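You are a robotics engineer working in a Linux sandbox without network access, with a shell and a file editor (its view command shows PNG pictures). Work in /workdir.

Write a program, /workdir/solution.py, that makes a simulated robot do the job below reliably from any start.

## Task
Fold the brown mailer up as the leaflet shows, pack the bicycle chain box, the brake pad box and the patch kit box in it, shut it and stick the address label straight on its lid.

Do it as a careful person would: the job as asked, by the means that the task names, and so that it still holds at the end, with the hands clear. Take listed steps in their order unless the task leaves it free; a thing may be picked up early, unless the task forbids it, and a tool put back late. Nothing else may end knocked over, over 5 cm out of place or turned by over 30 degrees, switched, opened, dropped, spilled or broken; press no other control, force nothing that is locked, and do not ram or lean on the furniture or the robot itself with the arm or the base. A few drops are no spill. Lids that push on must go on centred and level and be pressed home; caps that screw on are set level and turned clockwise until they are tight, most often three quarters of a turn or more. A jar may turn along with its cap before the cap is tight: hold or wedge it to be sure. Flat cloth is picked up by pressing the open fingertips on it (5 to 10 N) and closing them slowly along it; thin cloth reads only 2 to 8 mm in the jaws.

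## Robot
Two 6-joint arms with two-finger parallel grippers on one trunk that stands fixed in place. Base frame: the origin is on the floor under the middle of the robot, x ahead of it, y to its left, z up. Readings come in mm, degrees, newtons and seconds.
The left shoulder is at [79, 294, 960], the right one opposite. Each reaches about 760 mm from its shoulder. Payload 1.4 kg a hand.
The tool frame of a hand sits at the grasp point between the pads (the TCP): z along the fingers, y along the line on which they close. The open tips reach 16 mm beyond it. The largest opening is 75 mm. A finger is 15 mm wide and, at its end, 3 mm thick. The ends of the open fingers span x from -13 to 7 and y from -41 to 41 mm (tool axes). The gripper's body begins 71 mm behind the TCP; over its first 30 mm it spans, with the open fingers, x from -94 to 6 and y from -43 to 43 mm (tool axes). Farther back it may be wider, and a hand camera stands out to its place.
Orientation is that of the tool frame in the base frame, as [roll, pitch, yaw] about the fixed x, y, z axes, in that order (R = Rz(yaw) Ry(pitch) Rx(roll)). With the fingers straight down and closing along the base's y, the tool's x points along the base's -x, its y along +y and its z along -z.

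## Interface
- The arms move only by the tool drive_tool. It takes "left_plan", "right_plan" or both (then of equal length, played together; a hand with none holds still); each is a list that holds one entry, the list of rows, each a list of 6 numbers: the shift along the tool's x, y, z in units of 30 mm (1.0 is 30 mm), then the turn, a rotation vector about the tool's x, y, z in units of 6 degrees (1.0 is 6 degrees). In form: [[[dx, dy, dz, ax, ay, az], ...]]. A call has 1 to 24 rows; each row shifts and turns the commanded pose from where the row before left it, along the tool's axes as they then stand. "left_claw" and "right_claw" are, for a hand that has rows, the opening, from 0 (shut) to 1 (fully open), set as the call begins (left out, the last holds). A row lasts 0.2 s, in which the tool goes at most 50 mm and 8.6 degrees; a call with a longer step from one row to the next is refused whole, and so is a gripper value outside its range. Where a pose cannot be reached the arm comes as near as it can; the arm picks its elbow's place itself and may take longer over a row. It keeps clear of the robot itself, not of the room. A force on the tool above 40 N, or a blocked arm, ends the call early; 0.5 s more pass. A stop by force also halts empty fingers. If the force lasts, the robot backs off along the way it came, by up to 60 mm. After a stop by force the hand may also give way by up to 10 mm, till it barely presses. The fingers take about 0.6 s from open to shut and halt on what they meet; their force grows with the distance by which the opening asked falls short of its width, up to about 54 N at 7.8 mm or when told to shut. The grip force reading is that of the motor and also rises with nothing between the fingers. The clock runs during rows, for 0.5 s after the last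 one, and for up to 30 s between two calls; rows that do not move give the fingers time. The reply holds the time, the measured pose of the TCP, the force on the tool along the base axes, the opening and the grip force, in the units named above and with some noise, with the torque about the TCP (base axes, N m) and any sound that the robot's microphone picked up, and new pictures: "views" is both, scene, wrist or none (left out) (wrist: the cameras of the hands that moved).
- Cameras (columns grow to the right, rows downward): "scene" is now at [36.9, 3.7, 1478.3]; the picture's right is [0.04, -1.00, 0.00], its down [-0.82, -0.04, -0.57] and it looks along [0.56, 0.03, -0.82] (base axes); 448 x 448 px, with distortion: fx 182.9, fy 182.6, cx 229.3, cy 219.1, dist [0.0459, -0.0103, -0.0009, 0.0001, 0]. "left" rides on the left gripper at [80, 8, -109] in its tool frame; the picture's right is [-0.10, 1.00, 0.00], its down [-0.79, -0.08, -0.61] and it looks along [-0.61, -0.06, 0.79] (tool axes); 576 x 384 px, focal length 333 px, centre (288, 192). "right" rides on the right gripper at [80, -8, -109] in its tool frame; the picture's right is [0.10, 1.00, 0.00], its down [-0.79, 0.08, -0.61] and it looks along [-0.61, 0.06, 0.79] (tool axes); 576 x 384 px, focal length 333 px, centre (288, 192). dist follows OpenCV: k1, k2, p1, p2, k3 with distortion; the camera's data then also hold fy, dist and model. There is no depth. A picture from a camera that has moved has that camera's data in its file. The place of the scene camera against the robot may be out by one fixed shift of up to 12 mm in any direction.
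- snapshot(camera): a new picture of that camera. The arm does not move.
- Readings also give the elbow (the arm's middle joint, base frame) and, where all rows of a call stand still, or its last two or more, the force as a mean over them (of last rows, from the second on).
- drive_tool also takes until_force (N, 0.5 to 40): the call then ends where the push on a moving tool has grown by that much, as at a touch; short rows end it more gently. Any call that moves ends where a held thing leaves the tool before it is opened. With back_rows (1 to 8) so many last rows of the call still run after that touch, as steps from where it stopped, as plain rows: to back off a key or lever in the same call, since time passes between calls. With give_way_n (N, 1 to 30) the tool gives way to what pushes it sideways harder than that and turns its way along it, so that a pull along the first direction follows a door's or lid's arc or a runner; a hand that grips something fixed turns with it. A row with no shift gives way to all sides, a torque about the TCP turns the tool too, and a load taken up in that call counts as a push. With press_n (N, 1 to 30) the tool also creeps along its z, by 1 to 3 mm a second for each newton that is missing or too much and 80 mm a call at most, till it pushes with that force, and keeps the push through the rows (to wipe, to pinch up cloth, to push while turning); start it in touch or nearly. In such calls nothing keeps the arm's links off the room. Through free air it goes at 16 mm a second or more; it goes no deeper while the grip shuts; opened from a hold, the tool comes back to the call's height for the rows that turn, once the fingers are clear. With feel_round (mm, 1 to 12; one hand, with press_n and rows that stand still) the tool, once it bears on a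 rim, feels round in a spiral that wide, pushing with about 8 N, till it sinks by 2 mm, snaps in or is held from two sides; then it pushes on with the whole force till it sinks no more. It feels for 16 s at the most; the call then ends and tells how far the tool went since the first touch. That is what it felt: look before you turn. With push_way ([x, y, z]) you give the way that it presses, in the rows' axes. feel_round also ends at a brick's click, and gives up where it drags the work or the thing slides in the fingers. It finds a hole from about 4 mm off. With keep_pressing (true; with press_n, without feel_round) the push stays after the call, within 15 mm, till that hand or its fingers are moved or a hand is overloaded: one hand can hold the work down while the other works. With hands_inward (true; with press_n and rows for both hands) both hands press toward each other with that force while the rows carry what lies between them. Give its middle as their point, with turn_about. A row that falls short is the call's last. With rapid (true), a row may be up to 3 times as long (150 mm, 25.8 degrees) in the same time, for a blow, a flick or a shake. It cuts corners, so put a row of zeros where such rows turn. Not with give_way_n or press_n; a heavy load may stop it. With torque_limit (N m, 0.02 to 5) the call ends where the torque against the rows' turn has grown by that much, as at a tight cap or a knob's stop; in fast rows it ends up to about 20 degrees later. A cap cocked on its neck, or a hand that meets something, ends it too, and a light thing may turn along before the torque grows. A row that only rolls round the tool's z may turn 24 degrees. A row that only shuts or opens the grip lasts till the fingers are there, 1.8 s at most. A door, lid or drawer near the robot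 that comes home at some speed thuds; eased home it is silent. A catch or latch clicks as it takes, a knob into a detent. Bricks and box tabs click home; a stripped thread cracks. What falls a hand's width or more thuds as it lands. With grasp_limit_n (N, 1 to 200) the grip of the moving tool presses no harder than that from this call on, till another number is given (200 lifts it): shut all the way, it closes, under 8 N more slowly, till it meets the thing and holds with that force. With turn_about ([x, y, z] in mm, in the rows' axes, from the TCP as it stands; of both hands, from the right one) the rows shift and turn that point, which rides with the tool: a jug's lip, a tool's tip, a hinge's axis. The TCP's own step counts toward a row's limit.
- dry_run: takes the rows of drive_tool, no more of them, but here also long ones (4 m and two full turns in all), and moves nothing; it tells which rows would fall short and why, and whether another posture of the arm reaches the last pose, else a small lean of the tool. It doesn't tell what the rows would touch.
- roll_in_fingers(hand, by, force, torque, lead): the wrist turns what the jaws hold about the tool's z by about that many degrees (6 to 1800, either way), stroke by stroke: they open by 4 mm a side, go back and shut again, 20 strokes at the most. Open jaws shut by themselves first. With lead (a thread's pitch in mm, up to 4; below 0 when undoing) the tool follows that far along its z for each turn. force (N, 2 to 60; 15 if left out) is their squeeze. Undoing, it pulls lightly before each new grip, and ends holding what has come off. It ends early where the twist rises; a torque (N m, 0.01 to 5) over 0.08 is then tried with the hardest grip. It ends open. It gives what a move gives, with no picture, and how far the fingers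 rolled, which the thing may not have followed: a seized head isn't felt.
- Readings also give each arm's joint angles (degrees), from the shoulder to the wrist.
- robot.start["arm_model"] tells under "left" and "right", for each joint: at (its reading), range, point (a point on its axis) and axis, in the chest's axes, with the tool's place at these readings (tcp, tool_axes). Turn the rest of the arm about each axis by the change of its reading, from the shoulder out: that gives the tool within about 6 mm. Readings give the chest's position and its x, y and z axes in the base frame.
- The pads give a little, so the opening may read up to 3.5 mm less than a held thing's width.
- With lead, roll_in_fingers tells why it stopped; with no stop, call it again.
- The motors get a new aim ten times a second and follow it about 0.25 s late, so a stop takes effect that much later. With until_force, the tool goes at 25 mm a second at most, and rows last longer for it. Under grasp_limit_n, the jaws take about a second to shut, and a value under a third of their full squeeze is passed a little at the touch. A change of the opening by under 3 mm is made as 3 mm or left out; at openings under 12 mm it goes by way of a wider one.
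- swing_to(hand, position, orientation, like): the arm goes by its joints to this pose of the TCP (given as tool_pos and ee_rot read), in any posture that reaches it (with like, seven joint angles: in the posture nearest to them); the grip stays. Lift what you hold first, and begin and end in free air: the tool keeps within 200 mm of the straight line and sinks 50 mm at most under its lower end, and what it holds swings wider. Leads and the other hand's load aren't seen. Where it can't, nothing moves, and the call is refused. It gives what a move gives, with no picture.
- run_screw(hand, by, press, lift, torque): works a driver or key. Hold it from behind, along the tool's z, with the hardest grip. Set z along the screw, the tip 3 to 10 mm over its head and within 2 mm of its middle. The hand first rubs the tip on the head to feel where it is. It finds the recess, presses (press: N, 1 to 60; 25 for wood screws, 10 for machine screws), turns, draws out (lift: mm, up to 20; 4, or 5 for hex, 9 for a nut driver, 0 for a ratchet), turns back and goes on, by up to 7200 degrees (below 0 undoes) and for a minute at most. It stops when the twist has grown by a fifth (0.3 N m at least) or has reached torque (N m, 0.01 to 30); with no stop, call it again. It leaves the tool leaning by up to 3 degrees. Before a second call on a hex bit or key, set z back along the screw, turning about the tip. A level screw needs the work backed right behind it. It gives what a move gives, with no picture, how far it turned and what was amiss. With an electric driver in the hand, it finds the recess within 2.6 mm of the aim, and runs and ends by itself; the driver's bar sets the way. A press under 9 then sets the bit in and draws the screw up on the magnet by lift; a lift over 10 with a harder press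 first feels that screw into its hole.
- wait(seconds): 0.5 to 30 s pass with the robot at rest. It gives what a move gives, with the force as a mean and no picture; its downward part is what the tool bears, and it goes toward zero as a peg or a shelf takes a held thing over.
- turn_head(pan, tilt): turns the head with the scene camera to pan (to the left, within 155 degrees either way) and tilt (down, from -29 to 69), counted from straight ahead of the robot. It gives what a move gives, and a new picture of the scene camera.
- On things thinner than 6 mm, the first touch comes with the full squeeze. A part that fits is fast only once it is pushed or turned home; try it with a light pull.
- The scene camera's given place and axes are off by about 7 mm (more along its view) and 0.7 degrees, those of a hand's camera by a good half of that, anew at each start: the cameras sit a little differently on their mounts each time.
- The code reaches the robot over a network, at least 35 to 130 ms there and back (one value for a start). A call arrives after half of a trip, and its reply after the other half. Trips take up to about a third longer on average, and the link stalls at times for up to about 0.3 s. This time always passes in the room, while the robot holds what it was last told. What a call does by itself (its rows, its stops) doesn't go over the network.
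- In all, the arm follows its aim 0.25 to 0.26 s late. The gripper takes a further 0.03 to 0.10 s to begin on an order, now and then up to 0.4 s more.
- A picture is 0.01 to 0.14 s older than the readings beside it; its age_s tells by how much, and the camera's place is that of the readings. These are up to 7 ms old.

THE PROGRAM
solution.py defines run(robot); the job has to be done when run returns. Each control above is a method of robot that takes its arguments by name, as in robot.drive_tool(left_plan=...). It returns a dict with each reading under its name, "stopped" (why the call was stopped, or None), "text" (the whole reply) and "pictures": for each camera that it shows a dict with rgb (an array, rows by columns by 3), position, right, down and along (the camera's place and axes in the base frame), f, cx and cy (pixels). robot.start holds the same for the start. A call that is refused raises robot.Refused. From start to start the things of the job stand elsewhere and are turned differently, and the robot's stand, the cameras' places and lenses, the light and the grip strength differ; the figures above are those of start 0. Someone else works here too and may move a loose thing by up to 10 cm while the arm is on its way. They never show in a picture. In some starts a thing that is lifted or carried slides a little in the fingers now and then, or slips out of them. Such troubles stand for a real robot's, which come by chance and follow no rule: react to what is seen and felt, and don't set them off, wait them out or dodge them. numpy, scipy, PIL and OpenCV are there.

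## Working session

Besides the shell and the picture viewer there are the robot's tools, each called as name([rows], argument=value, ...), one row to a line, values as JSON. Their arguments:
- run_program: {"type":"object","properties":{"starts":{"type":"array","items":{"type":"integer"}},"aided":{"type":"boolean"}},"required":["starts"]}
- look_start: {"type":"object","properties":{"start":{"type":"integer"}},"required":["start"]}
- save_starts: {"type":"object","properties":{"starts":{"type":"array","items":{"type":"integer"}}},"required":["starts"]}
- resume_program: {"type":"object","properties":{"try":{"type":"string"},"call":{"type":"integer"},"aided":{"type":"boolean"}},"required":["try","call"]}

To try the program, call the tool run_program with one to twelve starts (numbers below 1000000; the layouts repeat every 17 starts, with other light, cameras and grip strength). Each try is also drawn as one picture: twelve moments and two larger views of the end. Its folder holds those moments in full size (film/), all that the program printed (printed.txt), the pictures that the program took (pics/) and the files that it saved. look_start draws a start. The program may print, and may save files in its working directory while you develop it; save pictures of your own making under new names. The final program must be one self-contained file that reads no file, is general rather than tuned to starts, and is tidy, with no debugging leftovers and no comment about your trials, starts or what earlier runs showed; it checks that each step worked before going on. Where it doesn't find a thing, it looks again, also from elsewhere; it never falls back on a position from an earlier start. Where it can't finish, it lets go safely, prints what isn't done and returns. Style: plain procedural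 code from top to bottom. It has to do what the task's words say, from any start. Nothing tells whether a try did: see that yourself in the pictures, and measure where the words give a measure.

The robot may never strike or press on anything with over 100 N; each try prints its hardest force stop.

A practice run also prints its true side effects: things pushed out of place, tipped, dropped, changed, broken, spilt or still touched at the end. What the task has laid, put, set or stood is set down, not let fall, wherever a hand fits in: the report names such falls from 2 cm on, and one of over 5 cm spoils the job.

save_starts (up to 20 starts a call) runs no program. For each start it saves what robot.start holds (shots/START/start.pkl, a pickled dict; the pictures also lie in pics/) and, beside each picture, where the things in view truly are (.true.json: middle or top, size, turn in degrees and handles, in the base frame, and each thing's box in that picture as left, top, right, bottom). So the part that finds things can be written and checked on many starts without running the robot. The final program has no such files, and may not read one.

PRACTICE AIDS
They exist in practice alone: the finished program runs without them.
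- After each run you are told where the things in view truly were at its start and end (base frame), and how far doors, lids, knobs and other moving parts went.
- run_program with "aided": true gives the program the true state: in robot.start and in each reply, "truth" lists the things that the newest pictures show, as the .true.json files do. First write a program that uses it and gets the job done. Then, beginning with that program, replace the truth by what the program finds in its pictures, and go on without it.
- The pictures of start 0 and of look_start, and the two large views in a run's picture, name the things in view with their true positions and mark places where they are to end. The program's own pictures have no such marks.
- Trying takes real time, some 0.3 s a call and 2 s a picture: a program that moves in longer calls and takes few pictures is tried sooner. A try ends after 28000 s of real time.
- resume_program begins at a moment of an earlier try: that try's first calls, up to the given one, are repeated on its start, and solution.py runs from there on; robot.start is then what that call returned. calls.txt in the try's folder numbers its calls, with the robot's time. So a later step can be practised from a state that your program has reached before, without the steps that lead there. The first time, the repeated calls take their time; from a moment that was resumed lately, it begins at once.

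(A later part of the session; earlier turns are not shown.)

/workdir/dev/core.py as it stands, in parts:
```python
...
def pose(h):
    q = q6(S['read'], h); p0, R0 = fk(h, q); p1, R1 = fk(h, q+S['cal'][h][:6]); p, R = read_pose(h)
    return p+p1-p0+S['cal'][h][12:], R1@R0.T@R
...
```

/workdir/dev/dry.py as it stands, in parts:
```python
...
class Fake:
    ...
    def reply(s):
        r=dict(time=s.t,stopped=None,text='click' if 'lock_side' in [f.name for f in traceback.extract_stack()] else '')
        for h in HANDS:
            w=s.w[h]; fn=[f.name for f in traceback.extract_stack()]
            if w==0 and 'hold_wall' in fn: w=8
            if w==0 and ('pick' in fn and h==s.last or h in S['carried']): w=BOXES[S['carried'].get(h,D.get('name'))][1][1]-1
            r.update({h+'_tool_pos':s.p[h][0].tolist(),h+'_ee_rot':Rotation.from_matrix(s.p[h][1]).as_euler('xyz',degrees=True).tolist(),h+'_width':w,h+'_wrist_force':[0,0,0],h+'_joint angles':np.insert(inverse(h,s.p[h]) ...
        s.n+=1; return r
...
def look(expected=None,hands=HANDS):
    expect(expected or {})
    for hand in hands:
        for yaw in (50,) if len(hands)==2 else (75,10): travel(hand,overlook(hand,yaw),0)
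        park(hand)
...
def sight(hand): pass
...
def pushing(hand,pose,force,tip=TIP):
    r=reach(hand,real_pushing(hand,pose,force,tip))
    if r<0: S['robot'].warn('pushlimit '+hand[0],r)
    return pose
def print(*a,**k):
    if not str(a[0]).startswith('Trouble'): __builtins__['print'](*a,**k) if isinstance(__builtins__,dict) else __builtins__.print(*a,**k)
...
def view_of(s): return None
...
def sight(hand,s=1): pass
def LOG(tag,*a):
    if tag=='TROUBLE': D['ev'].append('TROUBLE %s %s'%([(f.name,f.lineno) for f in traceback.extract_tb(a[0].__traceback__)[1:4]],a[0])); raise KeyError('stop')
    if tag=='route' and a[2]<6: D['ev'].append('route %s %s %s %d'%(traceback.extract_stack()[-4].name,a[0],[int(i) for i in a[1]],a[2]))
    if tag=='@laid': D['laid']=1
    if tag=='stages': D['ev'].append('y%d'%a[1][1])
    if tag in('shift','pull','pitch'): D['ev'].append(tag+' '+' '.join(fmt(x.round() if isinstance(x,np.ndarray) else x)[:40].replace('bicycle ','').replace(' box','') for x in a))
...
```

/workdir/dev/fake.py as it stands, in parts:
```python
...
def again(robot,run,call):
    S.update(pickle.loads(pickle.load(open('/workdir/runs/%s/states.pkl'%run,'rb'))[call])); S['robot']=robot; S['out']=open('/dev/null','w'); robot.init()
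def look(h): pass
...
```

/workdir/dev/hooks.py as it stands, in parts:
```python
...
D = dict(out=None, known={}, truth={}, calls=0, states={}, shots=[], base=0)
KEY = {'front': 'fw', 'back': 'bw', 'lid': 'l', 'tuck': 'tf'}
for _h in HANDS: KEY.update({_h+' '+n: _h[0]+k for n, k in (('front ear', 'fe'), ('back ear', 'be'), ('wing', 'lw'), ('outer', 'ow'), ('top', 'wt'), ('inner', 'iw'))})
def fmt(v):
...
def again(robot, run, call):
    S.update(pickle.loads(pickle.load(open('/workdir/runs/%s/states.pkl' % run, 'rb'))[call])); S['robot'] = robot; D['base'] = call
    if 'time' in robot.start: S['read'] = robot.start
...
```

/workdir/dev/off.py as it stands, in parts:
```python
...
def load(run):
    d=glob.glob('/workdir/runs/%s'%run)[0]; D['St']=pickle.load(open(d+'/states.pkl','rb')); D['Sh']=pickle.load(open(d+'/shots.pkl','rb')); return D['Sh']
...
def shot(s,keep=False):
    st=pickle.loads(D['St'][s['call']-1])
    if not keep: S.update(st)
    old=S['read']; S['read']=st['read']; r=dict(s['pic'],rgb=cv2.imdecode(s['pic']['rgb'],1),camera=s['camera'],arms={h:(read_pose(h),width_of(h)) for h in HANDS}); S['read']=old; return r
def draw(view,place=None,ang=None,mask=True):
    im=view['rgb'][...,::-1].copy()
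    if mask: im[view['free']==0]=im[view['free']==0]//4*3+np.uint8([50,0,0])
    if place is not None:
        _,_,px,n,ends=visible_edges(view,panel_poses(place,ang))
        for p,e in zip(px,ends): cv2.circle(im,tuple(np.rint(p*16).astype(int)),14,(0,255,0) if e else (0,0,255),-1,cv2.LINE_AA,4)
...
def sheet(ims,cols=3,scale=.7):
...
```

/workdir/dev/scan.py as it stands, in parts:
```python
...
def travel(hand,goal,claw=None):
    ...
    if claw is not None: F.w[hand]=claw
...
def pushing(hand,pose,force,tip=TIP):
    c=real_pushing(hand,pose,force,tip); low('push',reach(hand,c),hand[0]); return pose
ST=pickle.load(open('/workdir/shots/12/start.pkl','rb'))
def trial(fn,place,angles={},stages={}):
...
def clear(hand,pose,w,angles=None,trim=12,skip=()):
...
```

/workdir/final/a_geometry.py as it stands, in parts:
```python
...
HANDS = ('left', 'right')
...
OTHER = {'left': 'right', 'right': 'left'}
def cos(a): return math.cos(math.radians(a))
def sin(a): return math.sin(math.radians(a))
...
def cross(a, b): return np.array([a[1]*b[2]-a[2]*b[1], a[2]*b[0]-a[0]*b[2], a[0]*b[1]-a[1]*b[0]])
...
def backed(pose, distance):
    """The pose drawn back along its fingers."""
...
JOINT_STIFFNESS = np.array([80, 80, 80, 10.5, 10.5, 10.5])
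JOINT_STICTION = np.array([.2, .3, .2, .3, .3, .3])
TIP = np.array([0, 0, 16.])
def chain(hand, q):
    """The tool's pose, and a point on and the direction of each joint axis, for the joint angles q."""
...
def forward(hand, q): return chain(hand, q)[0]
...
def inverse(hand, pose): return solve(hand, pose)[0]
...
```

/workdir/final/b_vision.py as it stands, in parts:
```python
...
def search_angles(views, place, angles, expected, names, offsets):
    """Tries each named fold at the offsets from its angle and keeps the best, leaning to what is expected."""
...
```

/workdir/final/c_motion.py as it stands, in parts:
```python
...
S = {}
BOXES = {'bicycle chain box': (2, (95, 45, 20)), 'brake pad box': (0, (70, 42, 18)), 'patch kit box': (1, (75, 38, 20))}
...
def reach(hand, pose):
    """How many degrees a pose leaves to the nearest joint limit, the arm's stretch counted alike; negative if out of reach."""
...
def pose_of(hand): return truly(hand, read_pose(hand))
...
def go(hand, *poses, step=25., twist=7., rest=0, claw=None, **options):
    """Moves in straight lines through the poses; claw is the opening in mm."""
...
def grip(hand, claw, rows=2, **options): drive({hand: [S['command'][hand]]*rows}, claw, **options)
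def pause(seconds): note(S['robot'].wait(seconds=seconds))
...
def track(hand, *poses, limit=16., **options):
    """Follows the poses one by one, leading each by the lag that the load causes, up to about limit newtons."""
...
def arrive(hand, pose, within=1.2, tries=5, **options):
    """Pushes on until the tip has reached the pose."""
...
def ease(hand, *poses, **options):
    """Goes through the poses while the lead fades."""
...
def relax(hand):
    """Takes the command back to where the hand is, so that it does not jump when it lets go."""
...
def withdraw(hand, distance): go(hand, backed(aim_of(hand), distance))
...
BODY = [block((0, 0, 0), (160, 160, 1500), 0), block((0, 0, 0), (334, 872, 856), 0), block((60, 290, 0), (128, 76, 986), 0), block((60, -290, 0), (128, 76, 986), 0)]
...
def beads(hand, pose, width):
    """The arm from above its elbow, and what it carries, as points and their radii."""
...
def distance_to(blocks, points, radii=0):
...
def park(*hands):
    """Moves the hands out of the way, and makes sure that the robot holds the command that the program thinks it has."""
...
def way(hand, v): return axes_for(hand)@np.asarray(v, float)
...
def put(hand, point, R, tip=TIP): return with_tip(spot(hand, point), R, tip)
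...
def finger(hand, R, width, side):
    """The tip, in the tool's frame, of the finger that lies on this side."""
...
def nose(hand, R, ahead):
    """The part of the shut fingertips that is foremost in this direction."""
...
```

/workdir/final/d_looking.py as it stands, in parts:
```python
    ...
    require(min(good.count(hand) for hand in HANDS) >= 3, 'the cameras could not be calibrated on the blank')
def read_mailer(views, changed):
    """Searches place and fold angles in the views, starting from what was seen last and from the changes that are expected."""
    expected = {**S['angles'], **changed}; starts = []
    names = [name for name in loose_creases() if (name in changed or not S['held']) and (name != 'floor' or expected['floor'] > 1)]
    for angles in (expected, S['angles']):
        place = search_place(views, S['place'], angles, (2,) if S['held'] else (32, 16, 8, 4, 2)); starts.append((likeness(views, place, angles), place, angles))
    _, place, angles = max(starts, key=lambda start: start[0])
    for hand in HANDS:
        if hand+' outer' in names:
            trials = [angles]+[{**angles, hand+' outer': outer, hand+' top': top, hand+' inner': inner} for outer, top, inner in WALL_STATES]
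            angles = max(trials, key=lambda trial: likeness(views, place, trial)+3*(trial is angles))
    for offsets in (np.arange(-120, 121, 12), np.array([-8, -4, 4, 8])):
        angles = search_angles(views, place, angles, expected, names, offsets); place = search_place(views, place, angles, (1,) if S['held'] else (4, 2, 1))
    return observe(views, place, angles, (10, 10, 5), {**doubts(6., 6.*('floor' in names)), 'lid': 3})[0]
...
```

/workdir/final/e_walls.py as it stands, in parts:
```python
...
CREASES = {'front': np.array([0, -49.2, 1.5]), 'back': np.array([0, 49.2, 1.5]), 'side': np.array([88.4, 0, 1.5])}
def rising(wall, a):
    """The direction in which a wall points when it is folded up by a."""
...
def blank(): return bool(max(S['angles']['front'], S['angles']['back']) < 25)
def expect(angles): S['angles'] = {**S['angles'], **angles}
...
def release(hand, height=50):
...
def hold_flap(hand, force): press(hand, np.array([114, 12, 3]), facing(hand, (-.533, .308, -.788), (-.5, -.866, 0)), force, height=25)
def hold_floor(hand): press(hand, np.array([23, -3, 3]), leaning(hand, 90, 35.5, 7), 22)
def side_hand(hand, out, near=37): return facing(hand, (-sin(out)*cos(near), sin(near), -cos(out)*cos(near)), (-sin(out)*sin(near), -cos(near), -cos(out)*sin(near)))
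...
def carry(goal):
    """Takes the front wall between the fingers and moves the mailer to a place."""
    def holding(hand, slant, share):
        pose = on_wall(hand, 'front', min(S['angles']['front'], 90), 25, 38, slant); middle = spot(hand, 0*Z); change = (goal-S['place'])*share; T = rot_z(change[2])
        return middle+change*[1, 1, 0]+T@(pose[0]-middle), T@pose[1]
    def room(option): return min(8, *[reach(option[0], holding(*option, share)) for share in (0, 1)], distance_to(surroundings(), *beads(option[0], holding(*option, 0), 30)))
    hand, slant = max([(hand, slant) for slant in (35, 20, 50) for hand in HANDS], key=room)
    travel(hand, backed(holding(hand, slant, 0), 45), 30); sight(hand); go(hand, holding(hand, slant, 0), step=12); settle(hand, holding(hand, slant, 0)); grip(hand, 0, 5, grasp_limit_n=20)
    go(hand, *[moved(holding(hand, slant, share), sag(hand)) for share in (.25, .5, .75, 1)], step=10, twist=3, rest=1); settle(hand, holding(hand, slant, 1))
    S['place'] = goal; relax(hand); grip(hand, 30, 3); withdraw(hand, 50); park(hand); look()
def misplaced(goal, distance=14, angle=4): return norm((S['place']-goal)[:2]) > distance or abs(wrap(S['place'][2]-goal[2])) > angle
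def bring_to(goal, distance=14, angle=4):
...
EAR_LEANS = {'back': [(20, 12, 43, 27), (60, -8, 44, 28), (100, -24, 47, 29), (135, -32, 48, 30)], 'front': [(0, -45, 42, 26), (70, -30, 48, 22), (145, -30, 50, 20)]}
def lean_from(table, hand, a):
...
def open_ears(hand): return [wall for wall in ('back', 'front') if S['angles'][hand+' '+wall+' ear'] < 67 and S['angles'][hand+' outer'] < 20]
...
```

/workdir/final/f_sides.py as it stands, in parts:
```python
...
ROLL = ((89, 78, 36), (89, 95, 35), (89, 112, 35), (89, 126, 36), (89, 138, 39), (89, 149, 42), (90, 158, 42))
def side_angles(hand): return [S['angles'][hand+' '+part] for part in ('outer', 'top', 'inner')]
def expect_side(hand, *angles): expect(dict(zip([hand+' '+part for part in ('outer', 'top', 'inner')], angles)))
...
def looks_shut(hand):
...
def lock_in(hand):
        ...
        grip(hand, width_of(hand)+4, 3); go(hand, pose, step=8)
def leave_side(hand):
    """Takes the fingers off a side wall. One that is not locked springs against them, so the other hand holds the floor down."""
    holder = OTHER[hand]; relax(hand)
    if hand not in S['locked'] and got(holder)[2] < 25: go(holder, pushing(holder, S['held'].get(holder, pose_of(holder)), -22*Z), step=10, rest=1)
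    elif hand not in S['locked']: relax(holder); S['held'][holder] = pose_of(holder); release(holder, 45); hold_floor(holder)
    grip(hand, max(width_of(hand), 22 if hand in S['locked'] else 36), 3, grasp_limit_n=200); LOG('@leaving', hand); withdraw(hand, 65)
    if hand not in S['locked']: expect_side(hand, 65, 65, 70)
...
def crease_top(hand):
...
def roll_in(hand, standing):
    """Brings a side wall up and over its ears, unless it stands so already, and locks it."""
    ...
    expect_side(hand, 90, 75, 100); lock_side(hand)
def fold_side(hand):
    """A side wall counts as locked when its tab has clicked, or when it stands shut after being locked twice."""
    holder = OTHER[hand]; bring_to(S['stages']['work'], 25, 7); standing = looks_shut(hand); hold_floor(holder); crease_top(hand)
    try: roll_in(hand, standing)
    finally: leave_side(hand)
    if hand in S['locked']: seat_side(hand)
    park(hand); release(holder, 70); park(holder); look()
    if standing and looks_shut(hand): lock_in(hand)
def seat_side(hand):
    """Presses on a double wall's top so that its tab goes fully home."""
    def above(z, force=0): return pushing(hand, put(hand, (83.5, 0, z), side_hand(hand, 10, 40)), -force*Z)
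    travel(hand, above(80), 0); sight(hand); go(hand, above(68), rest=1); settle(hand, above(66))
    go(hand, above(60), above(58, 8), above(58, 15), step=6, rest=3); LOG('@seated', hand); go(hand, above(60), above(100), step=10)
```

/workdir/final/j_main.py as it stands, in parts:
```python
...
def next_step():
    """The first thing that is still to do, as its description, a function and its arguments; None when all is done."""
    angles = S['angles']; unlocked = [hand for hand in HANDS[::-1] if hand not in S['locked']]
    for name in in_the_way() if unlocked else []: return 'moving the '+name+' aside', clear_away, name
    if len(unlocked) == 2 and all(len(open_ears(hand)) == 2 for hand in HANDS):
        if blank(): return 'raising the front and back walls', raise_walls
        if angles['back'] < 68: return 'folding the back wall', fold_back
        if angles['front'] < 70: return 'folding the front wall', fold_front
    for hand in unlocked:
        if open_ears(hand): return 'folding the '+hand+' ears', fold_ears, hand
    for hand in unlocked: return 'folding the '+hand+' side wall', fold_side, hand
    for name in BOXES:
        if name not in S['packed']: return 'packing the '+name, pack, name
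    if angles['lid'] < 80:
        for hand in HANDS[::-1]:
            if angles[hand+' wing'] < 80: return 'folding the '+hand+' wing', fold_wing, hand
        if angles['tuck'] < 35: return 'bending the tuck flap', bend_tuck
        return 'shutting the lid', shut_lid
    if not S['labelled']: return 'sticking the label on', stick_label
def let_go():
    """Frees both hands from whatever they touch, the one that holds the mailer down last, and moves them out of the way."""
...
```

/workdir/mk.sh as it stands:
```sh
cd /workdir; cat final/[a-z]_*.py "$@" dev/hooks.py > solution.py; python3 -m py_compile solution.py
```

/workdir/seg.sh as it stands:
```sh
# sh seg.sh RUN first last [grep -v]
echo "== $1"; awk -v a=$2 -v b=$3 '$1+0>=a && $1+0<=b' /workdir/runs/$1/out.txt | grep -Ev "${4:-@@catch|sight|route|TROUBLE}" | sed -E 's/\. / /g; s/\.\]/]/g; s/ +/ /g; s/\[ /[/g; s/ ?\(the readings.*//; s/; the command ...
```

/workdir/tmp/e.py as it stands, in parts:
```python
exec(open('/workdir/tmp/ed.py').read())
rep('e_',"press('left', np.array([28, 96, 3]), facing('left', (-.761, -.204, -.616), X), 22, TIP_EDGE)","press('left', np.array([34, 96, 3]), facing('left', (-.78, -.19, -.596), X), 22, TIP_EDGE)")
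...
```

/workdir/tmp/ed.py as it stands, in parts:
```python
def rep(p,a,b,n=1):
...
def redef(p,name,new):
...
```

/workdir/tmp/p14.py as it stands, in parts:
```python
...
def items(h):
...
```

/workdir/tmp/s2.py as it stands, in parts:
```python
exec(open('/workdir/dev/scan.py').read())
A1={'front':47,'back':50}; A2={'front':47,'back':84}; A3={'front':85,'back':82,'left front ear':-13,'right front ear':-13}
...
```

```bash
cd /workdir; for r in runs/086_* runs/088_*; do echo "== $r"; awk '/STEP folding the right ears/{f=1} /STEP folding the right side/{if(f) exit} f' $r/out.txt | grep -E "@ear|look |STEP|TROUB" | sed -E 's/\. / /g; s/\.\]/]/g; s/ +/ /g; s/\[ /[/g; s/ at \[.*\|//' | cut -c1-125 | head -9; done
```

```text
== runs/086_start1
242 STEP folding the right ears 
253 @ear r [55 23 18] [-1 2 -1] w0 rbe=146 bw=74 B[3 -1 0] t0
263 @ear r [60 -19 18] [-2 1 -0] w0 rfe=137 rbe=83 fw=83 B[3 -2 0] t0
275 look 0.93 fw=83 bw=74 lfe=-13 rfe=77 rbe=83
275 STEP folding the left ears 
286 @ear l [55 22 15] [0 3 0] w0 lbe=142 B[3 -1 0] t0
296 @ear l [60 -21 20] [-2 -2 2] w0 lfe=138 lbe=80 B[3 -1 0] t0
308 look 0.95 fw=82 bw=75 lfe=77 lbe=80 rfe=77 rbe=83
== runs/086_start12
206 STEP folding the right ears 
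216 @ear r [56 22 16] [-1 2 -2] w0 bw=76 rbe=142 B[2 -1 1] t0
226 @ear r [59 -20 18] [-2 -0 2] w0 fw=82 rfe=137 rbe=80 B[3 -1 1] t0
238 look 0.92 fw=82 bw=76 lfe=-13 lbe=-4 rfe=77 rbe=80
238 STEP folding the left ears 
249 @ear l [55 23 15] [-1 2 -1] w0 lbe=144 B[2 -1 -1] t0
259 @ear l [60 -21 20] [-1 -2 2] w0 lfe=139 lbe=82 B[2 -1 -1] t0
271 look 0.93 fw=82 bw=77 lfe=78 lbe=82 rfe=77 rbe=80
== runs/086_start14
274 STEP folding the right ears 
286 @ear r [55 24 17] [-1 0 1] w0 bw=75 rbe=146 B[1 -1 0] t0
297 @ear r [59 -21 18] [-0 -1 -2] w0 rfe=139 fw=83 rbe=84 B[1 -1 0] t0
309 look 0.92 fw=83 bw=75 lfe=-12 lbe=-4 rfe=78 rbe=84
309 STEP folding the left ears 
320 @ear l [55 24 17] [-1 1 -1] w0 lbe=144 B[2 0 0] t0
330 @ear l [60 -22 21] [1 3 -1] w0 lfe=140 lbe=81 B[3 0 0] t0
342 look 0.94 fw=81 bw=75 lfe=78 lbe=81 rfe=78 rbe=84
== runs/086_start2
== runs/086_start5
204 STEP folding the right ears 
217 @ear r [56 22 16] [1 0 -1] w0 bw=75 rbe=144 B[1 -1 1] t0
228 @ear r [59 -20 19] [-1 -0 -0] w0 fw=82 rfe=137 rbe=84 B[2 -1 1] t0
240 look 0.92 fw=82 bw=75 lfe=-12 lbe=-4 rfe=78 rbe=84
240 STEP folding the left ears 
251 @ear l [56 22 15] [-1 2 0] w0 lbe=141 bw=77 B[2 -1 -1] t0
261 @ear l [60 -21 20] [-1 -3 3] w0 lfe=138 lbe=80 B[2 -1 -1] t0
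273 look 0.92 fw=82 bw=77 lfe=77 lbe=80 rfe=78 rbe=84
== runs/086_start9
243 STEP folding the right ears 
254 @ear r [55 23 16] [-0 1 -1] w0 bw=76 rbe=145 B[1 -1 0] t0
265 @ear r [59 -21 17] [0 -1 -0] w0 fw=83 rfe=140 rbe=83 B[2 -1 0] t0
277 look 0.91 fw=83 bw=76 lfe=-13 lbe=-3 rfe=79 rbe=83
277 STEP folding the left ears 
288 @ear l [55 22 16] [-0 1 -0] w0 lbe=142 B[1 0 0] t0
298 @ear l [61 -21 20] [-1 -3 2] w0 lfe=138 lbe=80 B[1 0 0] t0
310 look 0.91 fw=82 bw=76 lfe=77 lbe=80 rfe=79 rbe=83
== runs/088_start204
219 STEP folding the right ears 
238 look 0.95 fw=86 bw=80 lfe=-11 lbe=-5 rfe=-11 rbe=-5
248 @ear r [55 22 18] [-2 2 -2] w0 bw=76 rbe=143 B[2 -1 0] t0
259 @ear r [60 -21 19] [-0 -2 0] w0 rfe=137 fw=82 rbe=80 B[2 -1 0] t0
271 look 0.94 fw=82 bw=76 lfe=-11 lbe=-5 rfe=78 rbe=80
271 STEP folding the left ears 
282 @ear l [54 23 17] [-1 1 -1] w0 lbe=144 B[1 -1 0] t0
292 @ear l [61 -22 19] [-2 -0 1] w0 lfe=137 lbe=82 B[1 -2 0] t0
304 look 0.92 fw=82 bw=76 lfe=77 lbe=82 rfe=78 rbe=80
== runs/088_start207
== runs/088_start208
254 STEP folding the right ears 
266 @ear r [55 23 16] [1 -0 3] w0 low=2 rbe=133 bw=58 B[2 -1 0] t2
276 @ear r [59 -21 19] [-2 0 -2] w0 rfe=138 fw=83 rbe=76 bw=63 B[2 -1 0] t0
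288 look 0.90 fw=83 bw=63 lfe=-13 lbe=-4 rfe=78 rbe=76
288 STEP folding the left ears 
299 @ear l [56 24 16] [-0 1 -1] w0 lbe=-7 B[1 -1 0] t0
311 @ear l [60 -22 21] [-0 1 -1] w0 lfe=141 B[1 -2 0] t0
323 look 0.93 fw=81 bw=63 lfe=81 lbe=-7 rfe=78 rbe=76
323 STEP folding the left ears 
== runs/088_start211
240 STEP folding the right ears 
253 @ear r [56 23 15] [-1 -0 -0] w0 bw=77 rbe=144 B[2 -2 0] t0
264 @ear r [59 -21 18] [-0 -0 -2] w0 rfe=141 fw=82 rbe=83 B[1 -2 0] t0
276 look 0.93 fw=82 bw=77 lfe=-10 lbe=-5 rfe=80 rbe=83
276 STEP folding the left ears 
297 look 0.92 fw=78 bw=77 lfe=-10 lbe=-5 rfe=79 rbe=83
308 @ear l [55 22 15] [-1 1 -1] w0 lbe=141 B[1 -1 0] t0
318 @ear l [61 -22 20] [-1 -3 3] w0 fw=80 lfe=138 lbe=80 B[1 -1 0] t0
330 look 0.92 fw=80 bw=77 lfe=77 lbe=80 rfe=79 rbe=83
== runs/088_start214
144 STEP folding the right ears 
157 look 0.96 
163 TROUBLE the arm was stopped: stopped in row 5 (right hand): the force on the tool passed its limit at 40 N (the readings 
177 look 0.95 
177 STEP moving the bicycle chain box aside 
179 look at bicycle chain box [598.8 228.6 114.9] 0.59 err [-7.2 -5.4 -0.1]
181 look at bicycle chain box [579.2 273.8 111.8] 0.34 err [-26.8 39.8 -3.2]
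185 look at bicycle chain box [598.7 229.1 114.9] 0.63 err [-7.3 -4.9 -0.1]
186 STEP folding the right ears 
== runs/088_start217
== runs/088_start219
239 STEP folding the right ears 
250 @ear r [55 23 16] [-1 2 -1] w0 bw=76 rbe=144 B[2 -1 0] t0
260 @ear r [59 -22 17] [-0 -0 -0] w0 rfe=140 fw=82 rbe=82 B[2 -1 0] t0
272 look 0.94 fw=82 bw=76 lfe=-12 lbe=-4 rfe=78 rbe=82
272 STEP folding the left ears 
283 @ear l [55 23 16] [-1 1 -0] w0 lbe=143 B[2 -1 0] t0
294 @ear l [61 -24 20] [-1 -1 1] w0 lfe=140 lbe=81 B[2 -1 0] t0
306 look 0.93 fw=81 bw=76 lfe=79 lbe=81 rfe=78 rbe=82
== runs/088_start220
297 STEP folding the right ears 
308 @ear r [55 23 15] [-1 0 0] w0 bw=76 rbe=142 B[2 -1 0] t0
318 @ear r [60 -20 18] [-2 2 -2] w0 fw=82 rfe=138 rbe=81 B[2 -1 0] t0
330 look 0.92 fw=82 bw=76 lfe=-13 lbe=-5 rfe=77 rbe=81
330 STEP folding the left ears 
343 @ear l [55 22 15] [1 1 1] w0 lbe=130 bw=55 B[1 -1 0] t1
353 @ear l [60 -22 20] [-2 -2 1] w0 lfe=138 lbe=75 B[1 -2 0] t0
365 look 0.91 fw=82 bw=62 lfe=77 lbe=75 rfe=77 rbe=80
```

```bash
cd /workdir; cat tmp/ed.py; cat > tmp/e1.py <<'EOF'
exec(open('/workdir/tmp/ed.py').read())
redef('c_','pushing','''def pushing(hand, pose, force, tip=TIP, torque=0*Z):
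    """The aim that makes the tip, resting at this pose, push with this force and twist with this torque (N m)."""
    q = inverse(hand, pose); _, points, axes = chain(hand, q)
    bend = np.degrees((axes*(np.cross((pose[0]+pose[1]@tip-points)/1000, force)+torque)).sum(1)/JOINT_STIFFNESS)
    return forward(hand, q+bend+JOINT_STICTION*np.tanh(bend/.2))
''')
redef('f_','lock_side','''def levering(hand, lean, force, torque):
    """The parted jaws over a double wall, leaning inward, bearing down and twisting further."""
    R = side_hand(hand, -lean, 40); tip = finger(hand, R, 16, -X)
    return pushing(hand, put(hand, (min(79, 72.5+lean/2), 5, 27), R, tip), -force*Z, tip, torque*cross(Z, way(hand, -X)))
def lock_side(hand):
    """Leans the jaws inward over the double wall. One fingertip then presses the inner wall out and rolls it down until its tab clicks in."""
    holder = OTHER[hand]; clicks = S['clicks']
    go(hand, levering(hand, 0, 0, 0), claw=16, step=4, rest=3); LOG('@closed', hand)
    relax(holder); S['held'][holder] = pose_of(holder); release(holder, 65); park(holder)
    for _ in range(3):
        for stage in LEVERING:
            go(hand, levering(hand, *stage), step=4, twist=2, rest=2); LOG('@@lever', hand, stage[0], S['read'][hand+'_gripper_force'])
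            if S['clicks'] > clicks: return lock_in(hand)
            if S['read'][hand+'_gripper_force'] > 44: break
        go(hand, levering(hand, 12, 4, 0), levering(hand, 2, 1, 0), step=5, twist=3, rest=1); LOG('@unlevered', hand)
''')
redef('f_','leave_side','''def leave_side(hand):
    """Takes the fingers off a side wall. One that is not locked springs open between them."""
    relax(hand); grip(hand, 32 if hand in S['locked'] else 75, 4); LOG('@leaving', hand); withdraw(hand, 65)
    if hand not in S['locked']: expect_side(hand, 65, 65, 70)
''')
redef('f_','fold_side','''def fold_side(hand):
    """A side wall counts as locked when its tab has clicked, or when it stands shut after being locked twice."""
    holder = OTHER[hand]; bring_to(S['stages']['work'], 25, 7); standing = looks_shut(hand); hold_floor(holder); crease_top(hand)
    try: roll_in(hand, standing)
    finally: leave_side(hand)
    let_go(); look()
    if standing and looks_shut(hand): lock_in(hand)
    if hand in S['locked']: seat_side(hand)
''')
rep('f_',"LOG('@seated', hand); go(hand, above(60), above(100), step=10)","LOG('@seated', hand); go(hand, above(60), above(100), step=10); park(hand)")
rep('f_',"def side_angles","LEVERING = ((6, 3, 0), (11, 4, .1), (13.5, 6, .3), (16, 8, .55), (18, 10, .8), (20, 11, 1), (22, 12, 1.2))\ndef side_angles")
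EOF
python3 tmp/e1.py; grep -n "def let_go" -A10 final/j_main.py; cat dev/dry.py | head -60; cat dry_all.sh
```

```text
def rep(p,a,b,n=1):
    p='/workdir/final/'+[f for f in __import__('os').listdir('/workdir/final') if f.startswith(p) and f.endswith('.py')][0]; s=open(p).read(); assert s.count(a)>=1,('missing',a[:60]); assert n==0 or s.count(a)==n,('count',s.count(a),a[:60]); open(p,'w').write(s.replace(a,b))
def redef(p,name,new):
    import ast
    p='/workdir/final/'+[f for f in __import__('os').listdir('/workdir/final') if f.startswith(p) and f.endswith('.py')][0]; s=open(p).read(); L=s.split('\n')
    n=[n for n in ast.parse(s).body if getattr(n,'name',None)==name or isinstance(n,ast.Assign) and getattr(n.targets[0],'id',None)==name][0]
    L[n.lineno-1:n.end_lineno]=new.strip('\n').split('\n') if new.strip() else []; open(p,'w').write('\n'.join(L))
31:def let_go():
32-    """Frees both hands from whatever they touch, the one that holds the mailer down last, and moves them out of the way."""
33-    for hand in sorted(HANDS, key=lambda hand: hand in S['held']):
34-        if norm(pose_of(hand)[0]-PARK[hand][0]) > 30 and tip_of(hand)[2] < TABLE+200:
35-            if hand in S['carried'] and holds(hand, S['carried'][hand]): put_away(hand)
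36-            open_hand(hand, min(75, width_of(hand)+14*(width_of(hand) > 1))); away = backed(aim_of(hand), 50)
37-            if reach(hand, away) > 0: go(hand, away, step=12)
38-        S['load'][hand] = np.zeros((0, 3)); S['carried'].pop(hand, None)
39-    S['held'].clear(); park(*HANDS)
40-def recover():
41-    """Lets go and measures the mailer anew."""
"""kinematic dry run over the layouts: python3 dev/dry.py 0,1,2 [first step] [last step]"""
exec(open('/workdir/dev/off.py').read()); import json
class Refused(Exception): pass
FOOT=[]
class Fake:
    Refused=Refused
    def __init__(s,st): s.start=st; s.seen={}; s.p={h:(np.array(st[h+'_tool_pos']),Rotation.from_euler('xyz',st[h+'_ee_rot'],degrees=True).as_matrix()) for h in HANDS}; s.w={h:75 for h in HANDS}; s.t=0; s.n=0
    def warn(s,kind,v,txt=''):
        names=[f.name for f in traceback.extract_stack()[3:] if f.name not in('go','drive','drive_tool','warn','check','<listcomp>','<lambda>','track','work','arrive','ease','settle','grip','relax')]
        k=(kind,'>'.join(names[-2:]))
        if k not in s.seen or v<s.seen[k][0]: s.seen[k]=(v,txt)
    def check(s,h):
        q=inverse(h,s.p[h]); m=np.minimum(q-JOINT_LOW,JOINT_HIGH-q)
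        if m.min()<2: s.warn('limit '+h[0],m.min(),'j%d'%(m.argmin()+1))
        if q[2]<19: s.warn('straight '+h[0],q[2]-14)
        B={k:beads(k,s.p[k],s.w[k]) for k in HANDS}; g=gap_between(B['left'],B['right'])
        if g<3: s.warn('gap',g)
        pts,rad=B[h]; fb=fixed_blocks(); nf=2*len(FINGER); fn=[f.name for f in traceback.extract_stack()]
        for nm,bl,i0,lim in (('table',fb[:1],nf,3),('room',fb[1:8],0,5),('feeder',fb[8:],nf if 'take_label' in fn else 0,12),('box',box_blocks(),nf if 'shift_box' in fn or 'pick' in fn else 0,3)):
            i1=len(pts)-len(S['load'][h]) if nm=='table' else len(pts)
            if bl and (d:=distance_to(bl,pts[i0:i1],rad[i0:i1]))<lim: s.warn(nm+' '+h[0],d)
        if 'travel' in fn and S['place'] is not None and (d:=distance_to(mailer_blocks(),pts,rad))<4: s.warn('mailer '+h[0],d)
        if 'label' in S['things'] and S['place'] is not None and not {'slide','shift_box','clear_away'}&set(fn) and (d:=distance_to(fb[8:],carried(panel_poses(S['place'],S['angles']),EDGE_PANEL,EDGE_POINT)))<8: s.warn('card-feeder',d)
        if not {'shift_box','pack','take_label'}&set(fn): FOOT.append((pts-rad[:,None]*Z)[pts[:,2]-rad<TABLE+28])
    def reply(s):
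        r=dict(time=s.t,stopped=None,text='click' if 'lock_side' in [f.name for f in traceback.extract_stack()] else '')
        for h in HANDS:
            w=s.w[h]; fn=[f.name for f in traceback.extract_stack()]
            if w==0 and 'hold_wall' in fn: w=8
            if w==0 and ('pick' in fn and h==s.last or h in S['carried']): w=BOXES[S['carried'].get(h,D.get('name'))][1][1]-1
            r.update({h+'_tool_pos':s.p[h][0].tolist(),h+'_ee_rot':Rotation.from_matrix(s.p[h][1]).as_euler('xyz',degrees=True).tolist(),h+'_width':w,h+'_wrist_force':[0,0,0],h+'_joint angles':np.insert(inverse(h,s.p[h]),2,0).tolist()})
        s.n+=1; return r
    def drive_tool(s,**k):
        n=max(len(k[h+'_plan'][0]) for h in HANDS if h+'_plan' in k); s.t+=.2*n+.6
        for i in range(n):
            for h in HANDS:
                if h+'_plan' in k:
                    if h+'_claw' in k: s.w[h]=k[h+'_claw']*75
                    r=np.array(k[h+'_plan'][0][i]); p,R=s.p[h]; s.last=h
                    if norm(r[:3])*30>50 or norm(r[3:])*6>8.6: s.warn('row',0,str(r))
                    s.p[h]=(p+R@r[:3]*30,R@turn(r[3:]*6))
                    if (i%2==0 or i==n-1) and norm(r)>1e-6: s.check(h)
        return s.reply()
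    def wait(s,seconds): s.t+=seconds; return s.reply()
def truths(s):
    T={}
    for f in glob.glob(f'/workdir/shots/{s}/pics/*.true.json'):
        J=json.load(open(f)); J=J if isinstance(J,list) else J.get('things',J); T.update({t['name']:np.array([*t['centre'][:2],t['yaw']]) for t in J if 'centre' in t and 'yaw' in t})
    if s==2: T['brake pad box']=np.array([560,260,30.])
    return T
EDGES=[350,250,350,350,300,300,350,250,300,300,300,300,300,300,250,300,300]; RIGHTS=[-445,-515,-488,-350,-462,-395,-425,-510,-404,-366,-480,-405,-402,-364,-484,-548,-412]
def look(expected=None,hands=HANDS):
    expect(expected or {})
    for hand in hands:
        for yaw in (50,) if len(hands)==2 else (75,10): travel(hand,overlook(hand,yaw),0)
        park(hand)
def look_pose(hand,a): return viewpoint(hand, spot(hand, (0, 15, 40)), 50, 12, 0, 340)
def sight(hand): pass
real_pushing=pushing
def pushing(hand,pose,force,tip=TIP):
cd /workdir; (python3 dev/dry.py 0,1,2,3,4,5,6,7,8 $1 > tmp/d1.txt &  python3 dev/dry.py 9,10,11,12,13,14,15,16 $1 > tmp/d2.txt; wait) ; cat tmp/d1.txt tmp/d2.txt | sed -E 's/\. / /g; s/\.\]/]/g; s/ +/ /g; s/ pad| kit//g; s/\[ /[/g' | grep -v '^ *$' | cut -c1-450
```

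```bash
cd /workdir; cat > tmp/e1.py <<'EOF'
exec(open('/workdir/tmp/ed.py').read())
rep('f_',"    let_go(); look()\n    if standing","    park(hand); look()\n    if standing")
EOF
python3 tmp/e1.py; cat > tmp/s6.py <<'EOF'
exec(open('/workdir/dev/scan.py').read())
D['out']=open('/dev/null','w')
A={'front':90,'back':85}
for hand in HANDS:
    print(hand)
    for place in ((410,76,-91),(395,76,-91),(425,76,-91),(410,50,-91),(410,100,-91),(410,76,-84),(410,76,-98)):
        trial(lambda:None,place,A); out=[]
        for st in LEVERING[1::2]+LEVERING[-1:]:
            c=real_pushing; pushing_=pushing; pushing=real_pushing; cmd=levering(hand,*st); pushing=pushing_; p=levering(hand,st[0],0,0); p=put(hand,(79,5,20),p[1],finger(hand,p[1],16,-X))
            cl=clear(hand,p,16,skip=[hand+' '+n for n in('outer','top','inner','front ear','back ear')])[0]
            out.append('r%d c%d(%s) b%d'%(reach(hand,cmd),cl[0],cl[1][:6],distance_to(BODY,*beads(hand,cmd,16))))
        print(place,out)
EOF
python3 tmp/s6.py
```

```text
leftTraceback (most recent call last):
  File "/workdir/tmp/s6.py", line 9, in <module>
    c=real_pushing; pushing_=pushing; pushing=real_pushing; cmd=levering(hand,*st); pushing=pushing_; p=levering(hand,st[0],0,0); p=put(hand,(79,5,20),p[1],finger(hand,p[1],16,-X))
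                                                                                                        ~~~~~~~~^^^^^^^^^^^^^^^^
  File "/workdir/final/f_sides.py", line 87, in levering
    return pushing(hand, put(hand, (min(79, 72.5+lean/2), 5, 27), R, tip), -force*Z, tip, torque*cross(Z, way(hand, -X)))
TypeError: pushing() takes from 3 to 4 positional arguments but 5 were given
```

```bash
cd /workdir; sed -n 60,100p dev/dry.py; sed -i 's/def pushing(hand,pose,force,tip=TIP):/def pushing(hand,pose,force,tip=TIP,torque=0*Z):/; s/real_pushing(hand,pose,force,tip)/real_pushing(hand,pose,force,tip,torque)/' dev/dry.py dev/scan.py; sed -i "s/r.update({h+'_tool_pos'/r.update({h+'_gripper_force':0,h+'_tool_pos'/" dev/dry.py; python3 tmp/s6.py
```

```text
def pushing(hand,pose,force,tip=TIP):
    r=reach(hand,real_pushing(hand,pose,force,tip))
    if r<0: S['robot'].warn('pushlimit '+hand[0],r)
    return pose
def print(*a,**k):
    if not str(a[0]).startswith('Trouble'): __builtins__['print'](*a,**k) if isinstance(__builtins__,dict) else __builtins__.print(*a,**k)
def look_at(hand,name): D['name']=name; return S['things'][name]
def shoot(h): return None
def view_of(s): return None
def spot_thing(n,v,p=None): return p,1
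def see_label(pivot,hangs): return (1 if len(hangs)>1 or D.get('laid') else 0),label_goal(),10
def overhang(hand,name): travel(hand, viewpoint(hand, spot('right', STOWAGE[name][0]), 10, 0, 0, 300), 0); return 0*X
def fit_block(v,g,*a): return g,1
def box_contrast(*a): pass
def sight(hand,s=1): pass
def LOG(tag,*a):
    if tag=='TROUBLE': D['ev'].append('TROUBLE %s %s'%([(f.name,f.lineno) for f in traceback.extract_tb(a[0].__traceback__)[1:4]],a[0])); raise KeyError('stop')
    if tag=='route' and a[2]<6: D['ev'].append('route %s %s %s %d'%(traceback.extract_stack()[-4].name,a[0],[int(i) for i in a[1]],a[2]))
    if tag=='@laid': D['laid']=1
    if tag=='stages': D['ev'].append('y%d'%a[1][1])
    if tag in('shift','pull','pitch'): D['ev'].append(tag+' '+' '.join(fmt(x.round() if isinstance(x,np.ndarray) else x)[:40].replace('bicycle ','').replace(' box','') for x in a))
def dry(s,first=None,last=None,stages=None):
    st=pickle.load(open(f'/workdir/shots/{s}/start.pkl','rb')); F=Fake(st); begin(F); T=truths(s); S['place']=T['brown mailer']; S['place'][2]=wrap(S['place'][2]+90)-90; D['ev']=[]; D['laid']=0; D['tries']=4
    S['table']=np.array([EDGES[s],RIGHTS[s],RIGHTS[s]+950.])
    for n in BOXES: keep_thing(n,T[n])
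    keep_thing('label',T['address label']); choose_stages(); S['stages'].update(stages or {})
    try:
        park(*HANDS)
        if first: first(); F.seen={}
        work(last)
    except KeyError as e: pass
    except Exception as e: D['ev'].append('CRASH %s %r'%([(f.name,f.lineno) for f in traceback.extract_tb(sys.exc_info()[2])[-4:]],e))
    return F
def report(s,F):
    print('==',s,'calls',F.n,'t',round(F.t),{k:v.round().astype(int).tolist() for k,v in S['stages'].items()} if D.get('showstages') else '',' | '.join(D['ev'])); print('   ','; '.join('%s %s %d%s'%(*k,v[0],' '+v[1] if v[1] else '') for k,v in F.seen.items()),flush=True)
if __name__=='__main__' and len(sys.argv)>1:
    for s in map(int,sys.argv[1].split(',')): report(s,dry(s,last=sys.argv[2] if len(sys.argv)>2 else None))
left
(410, 76, -91) ['r41 c6(front) b64', 'r43 c4(front) b51', 'r44 c2(front) b42', 'r45 c1(front) b39']
(395, 76, -91) ['r38 c6(front) b49', 'r40 c4(front) b36', 'r42 c2(front) b28', 'r42 c1(front) b25']
(425, 76, -91) ['r44 c6(front) b79', 'r46 c4(front) b65', 'r47 c2(front) b56', 'r48 c1(front) b53']
(410, 50, -91) ['r45 c6(front) b65', 'r47 c4(front) b52', 'r49 c2(front) b43', 'r50 c1(front) b41']
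(410, 100, -91) ['r38 c6(front) b63', 'r39 c4(front) b49', 'r40 c2(front) b40', 'r41 c1(front) b38']
(410, 76, -84) ['r43 c6(front) b55', 'r45 c4(front) b42', 'r47 c2(front) b33', 'r48 c1(front) b31']
(410, 76, -98) ['r41 c6(front) b75', 'r41 c4(front) b62', 'r42 c2(front) b53', 'r43 c1(front) b50']
right
(410, 76, -91) ['r53 c6(front) b64', 'r50 c4(front) b54', 'r48 c2(front) b47', 'r47 c1(front) b45']
(395, 76, -91) ['r52 c6(front) b50', 'r50 c4(front) b40', 'r48 c2(front) b33', 'r47 c1(front) b31']
(425, 76, -91) ['r53 c6(front) b79', 'r51 c4(front) b68', 'r48 c2(front) b61', 'r47 c1(front) b59']
(410, 50, -91) ['r54 c6(front) b64', 'r51 c4(front) b53', 'r48 c2(front) b46', 'r47 c1(front) b44']
(410, 100, -91) ['r52 c6(front) b65', 'r50 c4(front) b55', 'r46 c2(front) b48', 'r42 c1(front) b46']
(410, 76, -84) ['r56 c6(front) b75', 'r53 c4(front) b64', 'r50 c2(front) b57', 'r48 c1(front) b55']
(410, 76, -98) ['r50 c6(front) b56', 'r49 c4(front) b46', 'r42 c2(front) b39', 'r38 c1(front) b38']
```

```bash
cd /workdir; sh seg.sh 088_start214 60 160 "@@catch|route"; cat > tmp/v1.py <<'EOF'
exec(open('/workdir/dev/off.py').read())
Sh=load('088_start214'); ims=[]
for s in Sh:
    if 'look' in s['by'] and 125<s['call']<145:
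        v=view_of(shot(s)); st=pickle.loads(D['St'][144]); ims.append(draw(v,st['place'],st['angles'])); print(s['call'],s['camera'])
print({k:round(v) for k,v in st['angles'].items() if abs(v)>4})
sheet(ims[-2:],2,1)
EOF
python3 tmp/v1.py
```

```text
== 088_start214
61 look at label [508.6 -365.2 88.3] 0.98 err [-16.4 -10.2 0.3]
62 stages [372 42 -92.5] [410 76 -91] 
62 STEP moving the brake pad box aside 
64 look at brake pad box [424.6 341 154.3] 0.84 err [-10.4 -2 -0.7]
64 shift brake pad box [424.6 341 -25.7] 0 [538 340 30] 
66 look at brake pad box [425.2 340.1 -25.9] 0.96 err [-9.8 -2.9 -0.9]
71 picked brake pad box 40.9 [0.6 -0.6 -0.2] 
79 STEP raising the front and back walls 
82 sight left 0.89 117 at [451 30 -113] err [-9.7 -5.6 -0.6] 
93 look 0.95 at [378 45 -97] err [-9.8 -4.5 -0.8] | 
96 sight left 0.85 89 at [378 45 -97] err [-10.2 -5.2 -1 ] 
106 look 0.94 at [376 45 -95] err [-10.2 -4.4 -0.3] riw-4 | 
108 sight left 0.90 87 at [375 44 -95] err [-10.5 -5.1 -0.4] 
111 sight right 0.86 30 at [374 45 -95] err [-11.5 -4.5 -0.2] 
117 !! arm can: row 2 (row 2: the arm would meet the other arm; short by 3.0 mm and 0.0 degrees)
118 !! arm can: row 1 (row 1: the arm would meet the other arm; short by 5.0 mm and 0.0 degrees)
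119 !! arm can: row 1 (row 1: the arm would meet the other arm; short by 5.0 mm and 0.0 degrees)
120 !! arm can: row 1 (row 1: the arm would meet the other arm; short by 4.0 mm and 0.0 degrees)
121 @tipped r [68 -89 39] [-2 8 -1] w51 fw=5 bw=13 B[5 -3 2] t13
129 !! can: row 8 (row 8: the arm would meet the robot's body; short by 20.0 mm and 3.0 degrees)
129 TROUBLE an arm fell short of its pose 
137 resync right [1.8 1 1.8] 
144 look 0.94 at [378 41 -94] err [-10 -5 -0.7] fw-9 lfe+86 lwt+8 liw-16 rfe+5 riw-5 | 
144 STEP folding the right ears 
147 sight left 0.66 114 at [378 42 -94] err [-10.4 -4.4 -1 ] fw-5 lfe+86 lwt+8 liw-16 rfe+4 riw-5
157 look 0.96 at [411 72 -91] err [-9.2 -4 -0.9] fw-7 lfe+88 riw-4 | 
159 sight left 0.87 70 at [410 72 -91] err [-9.7 -4.1 -0.7] fw-7 lfe+88 riw-4
126 right
128 right
140 left
143 right
{'front': -8, 'left front ear': 86, 'left top': 8, 'left inner': -17, 'right front ear': 5, 'right inner': -5}
```

View /workdir/tmp/a.png

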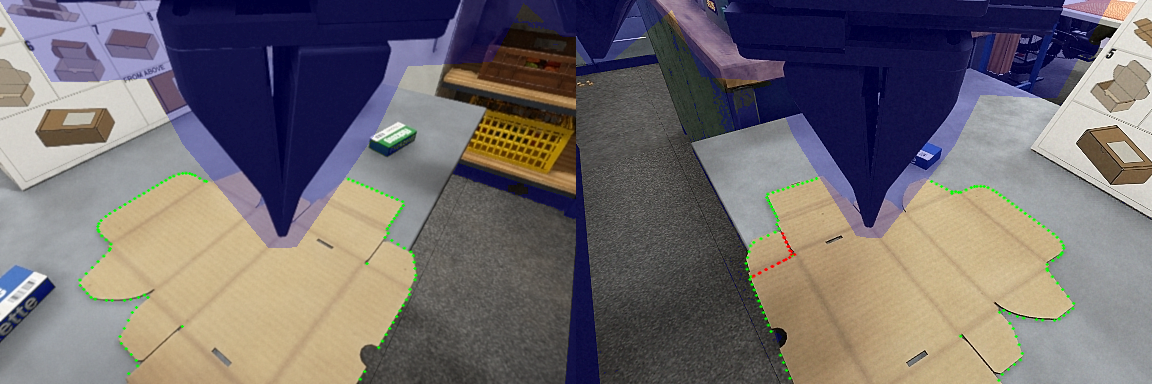

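```bash
cd /workdir; cat > tmp/e1.py <<'EOF'
exec(open('/workdir/tmp/ed.py').read())
rep('d_',"def read_mailer(views, changed):",'''def begun(name):
    """Whether the job has got far enough for this crease to have been folded."""
    hand, _, part = name.partition(' ')
    if part.endswith('ear'): return not blank()
    if part in ('outer', 'top', 'inner'): return not open_ears(hand)
    return name in ('floor', 'front', 'back') or len(S['packed']) == len(BOXES)
def read_mailer(views, changed):''')
rep('d_',"        if hand+' outer' in names:\n","        if hand+' outer' in names and begun(hand+' outer'):\n")
rep('d_',"""    for offsets in (np.arange(-120, 121, 12), np.array([-8, -4, 4, 8])):
        angles = search_angles(views, place, angles, expected, names, offsets); place""","""    for offsets, among in ((np.arange(-120, 121, 12), list(filter(begun, names))), (np.array([-16, -8, -4, 4, 8, 16]), names)):
        angles = search_angles(views, place, angles, expected, among, offsets); place""")
rep('j_',"""    if len(unlocked) == 2 and all(len(open_ears(hand)) == 2 for hand in HANDS):
        if blank(): return 'raising the front and back walls', raise_walls
""","""    if blank(): return 'raising the front and back walls', raise_walls
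    if len(unlocked) == 2 and all(len(open_ears(hand)) == 2 for hand in HANDS):
""")
EOF
python3 tmp/e1.py; cat > dev/x1.py <<'EOF'
def fold_ear(hand, wall):
    def behind(a):
        upright = min(91,rest+np.interp(a, [first+15, first+45, 90, 140], [0, 8, 6, -1])); up = np.interp(a, [40, 128, 142], [33, 21, 16])
        inward = rising(wall, upright+90); outside = sin(a)*X-cos(a)*inward; R = lean_from(EAR_LEANS[wall], hand, a)
        return put(hand, CREASES[wall]+85*X+up*rising(wall, upright)+36*(cos(a)*X+sin(a)*inward)+1.5*outside, R, nose(hand, R, -outside))
    first = max(S['angles'][hand+' '+wall+' ear']-29, -38); rest = S['angles'][wall]; LOG('rest',rest)
    travel(hand, backed(behind(first), 55), 0); sight(hand); go(hand, behind(first), step=12)
    for a in np.linspace(first+15, 128, 10): go(hand, behind(a), step=5); LOG('@a', hand, a)
    track(hand, behind(142), limit=6); LOG('@a', hand); arrive(hand, behind(142), 2, 3, limit=6); LOG('@ear', hand); pause(2)
    ease(hand, *[behind(a) for a in (120, 97, 75)], step=10); LOG('@a',hand); go(hand, behind(60), backed(behind(60), 55)); expect({hand+' '+wall+' ear': 79}); LOG('@end',hand)
def main(robot):
    again(robot,'088_start208',254); hold_flap('left',18); fold_ear('right','back')
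EOF
sh mk.sh dev/x1.py; sh seg.sh 088_start208 235 262 "xx"
```

```text
== 088_start208
242 @front r [-46 -8 31] [-4 7 -11] w0 rfe=-27 lfe=-27 fw=148 B[1 -1 0] t0
254 look 0.94 at [400 77 -94] err [0.8 1.3 0.1] lbe+4 lwt+4 | fw=88 bw=82 lfe=-13 lbe=-4 rfe=-13 rbe=-6
254 STEP folding the right ears 
256 sight left 0.77 39 at [398 78 -94] err [-0.6 2.2 0.1] lbe+4 lwt+4
259 sight right 0.65 118 at [398 78 -94] err [-1.1 2.4 0.1] 
```

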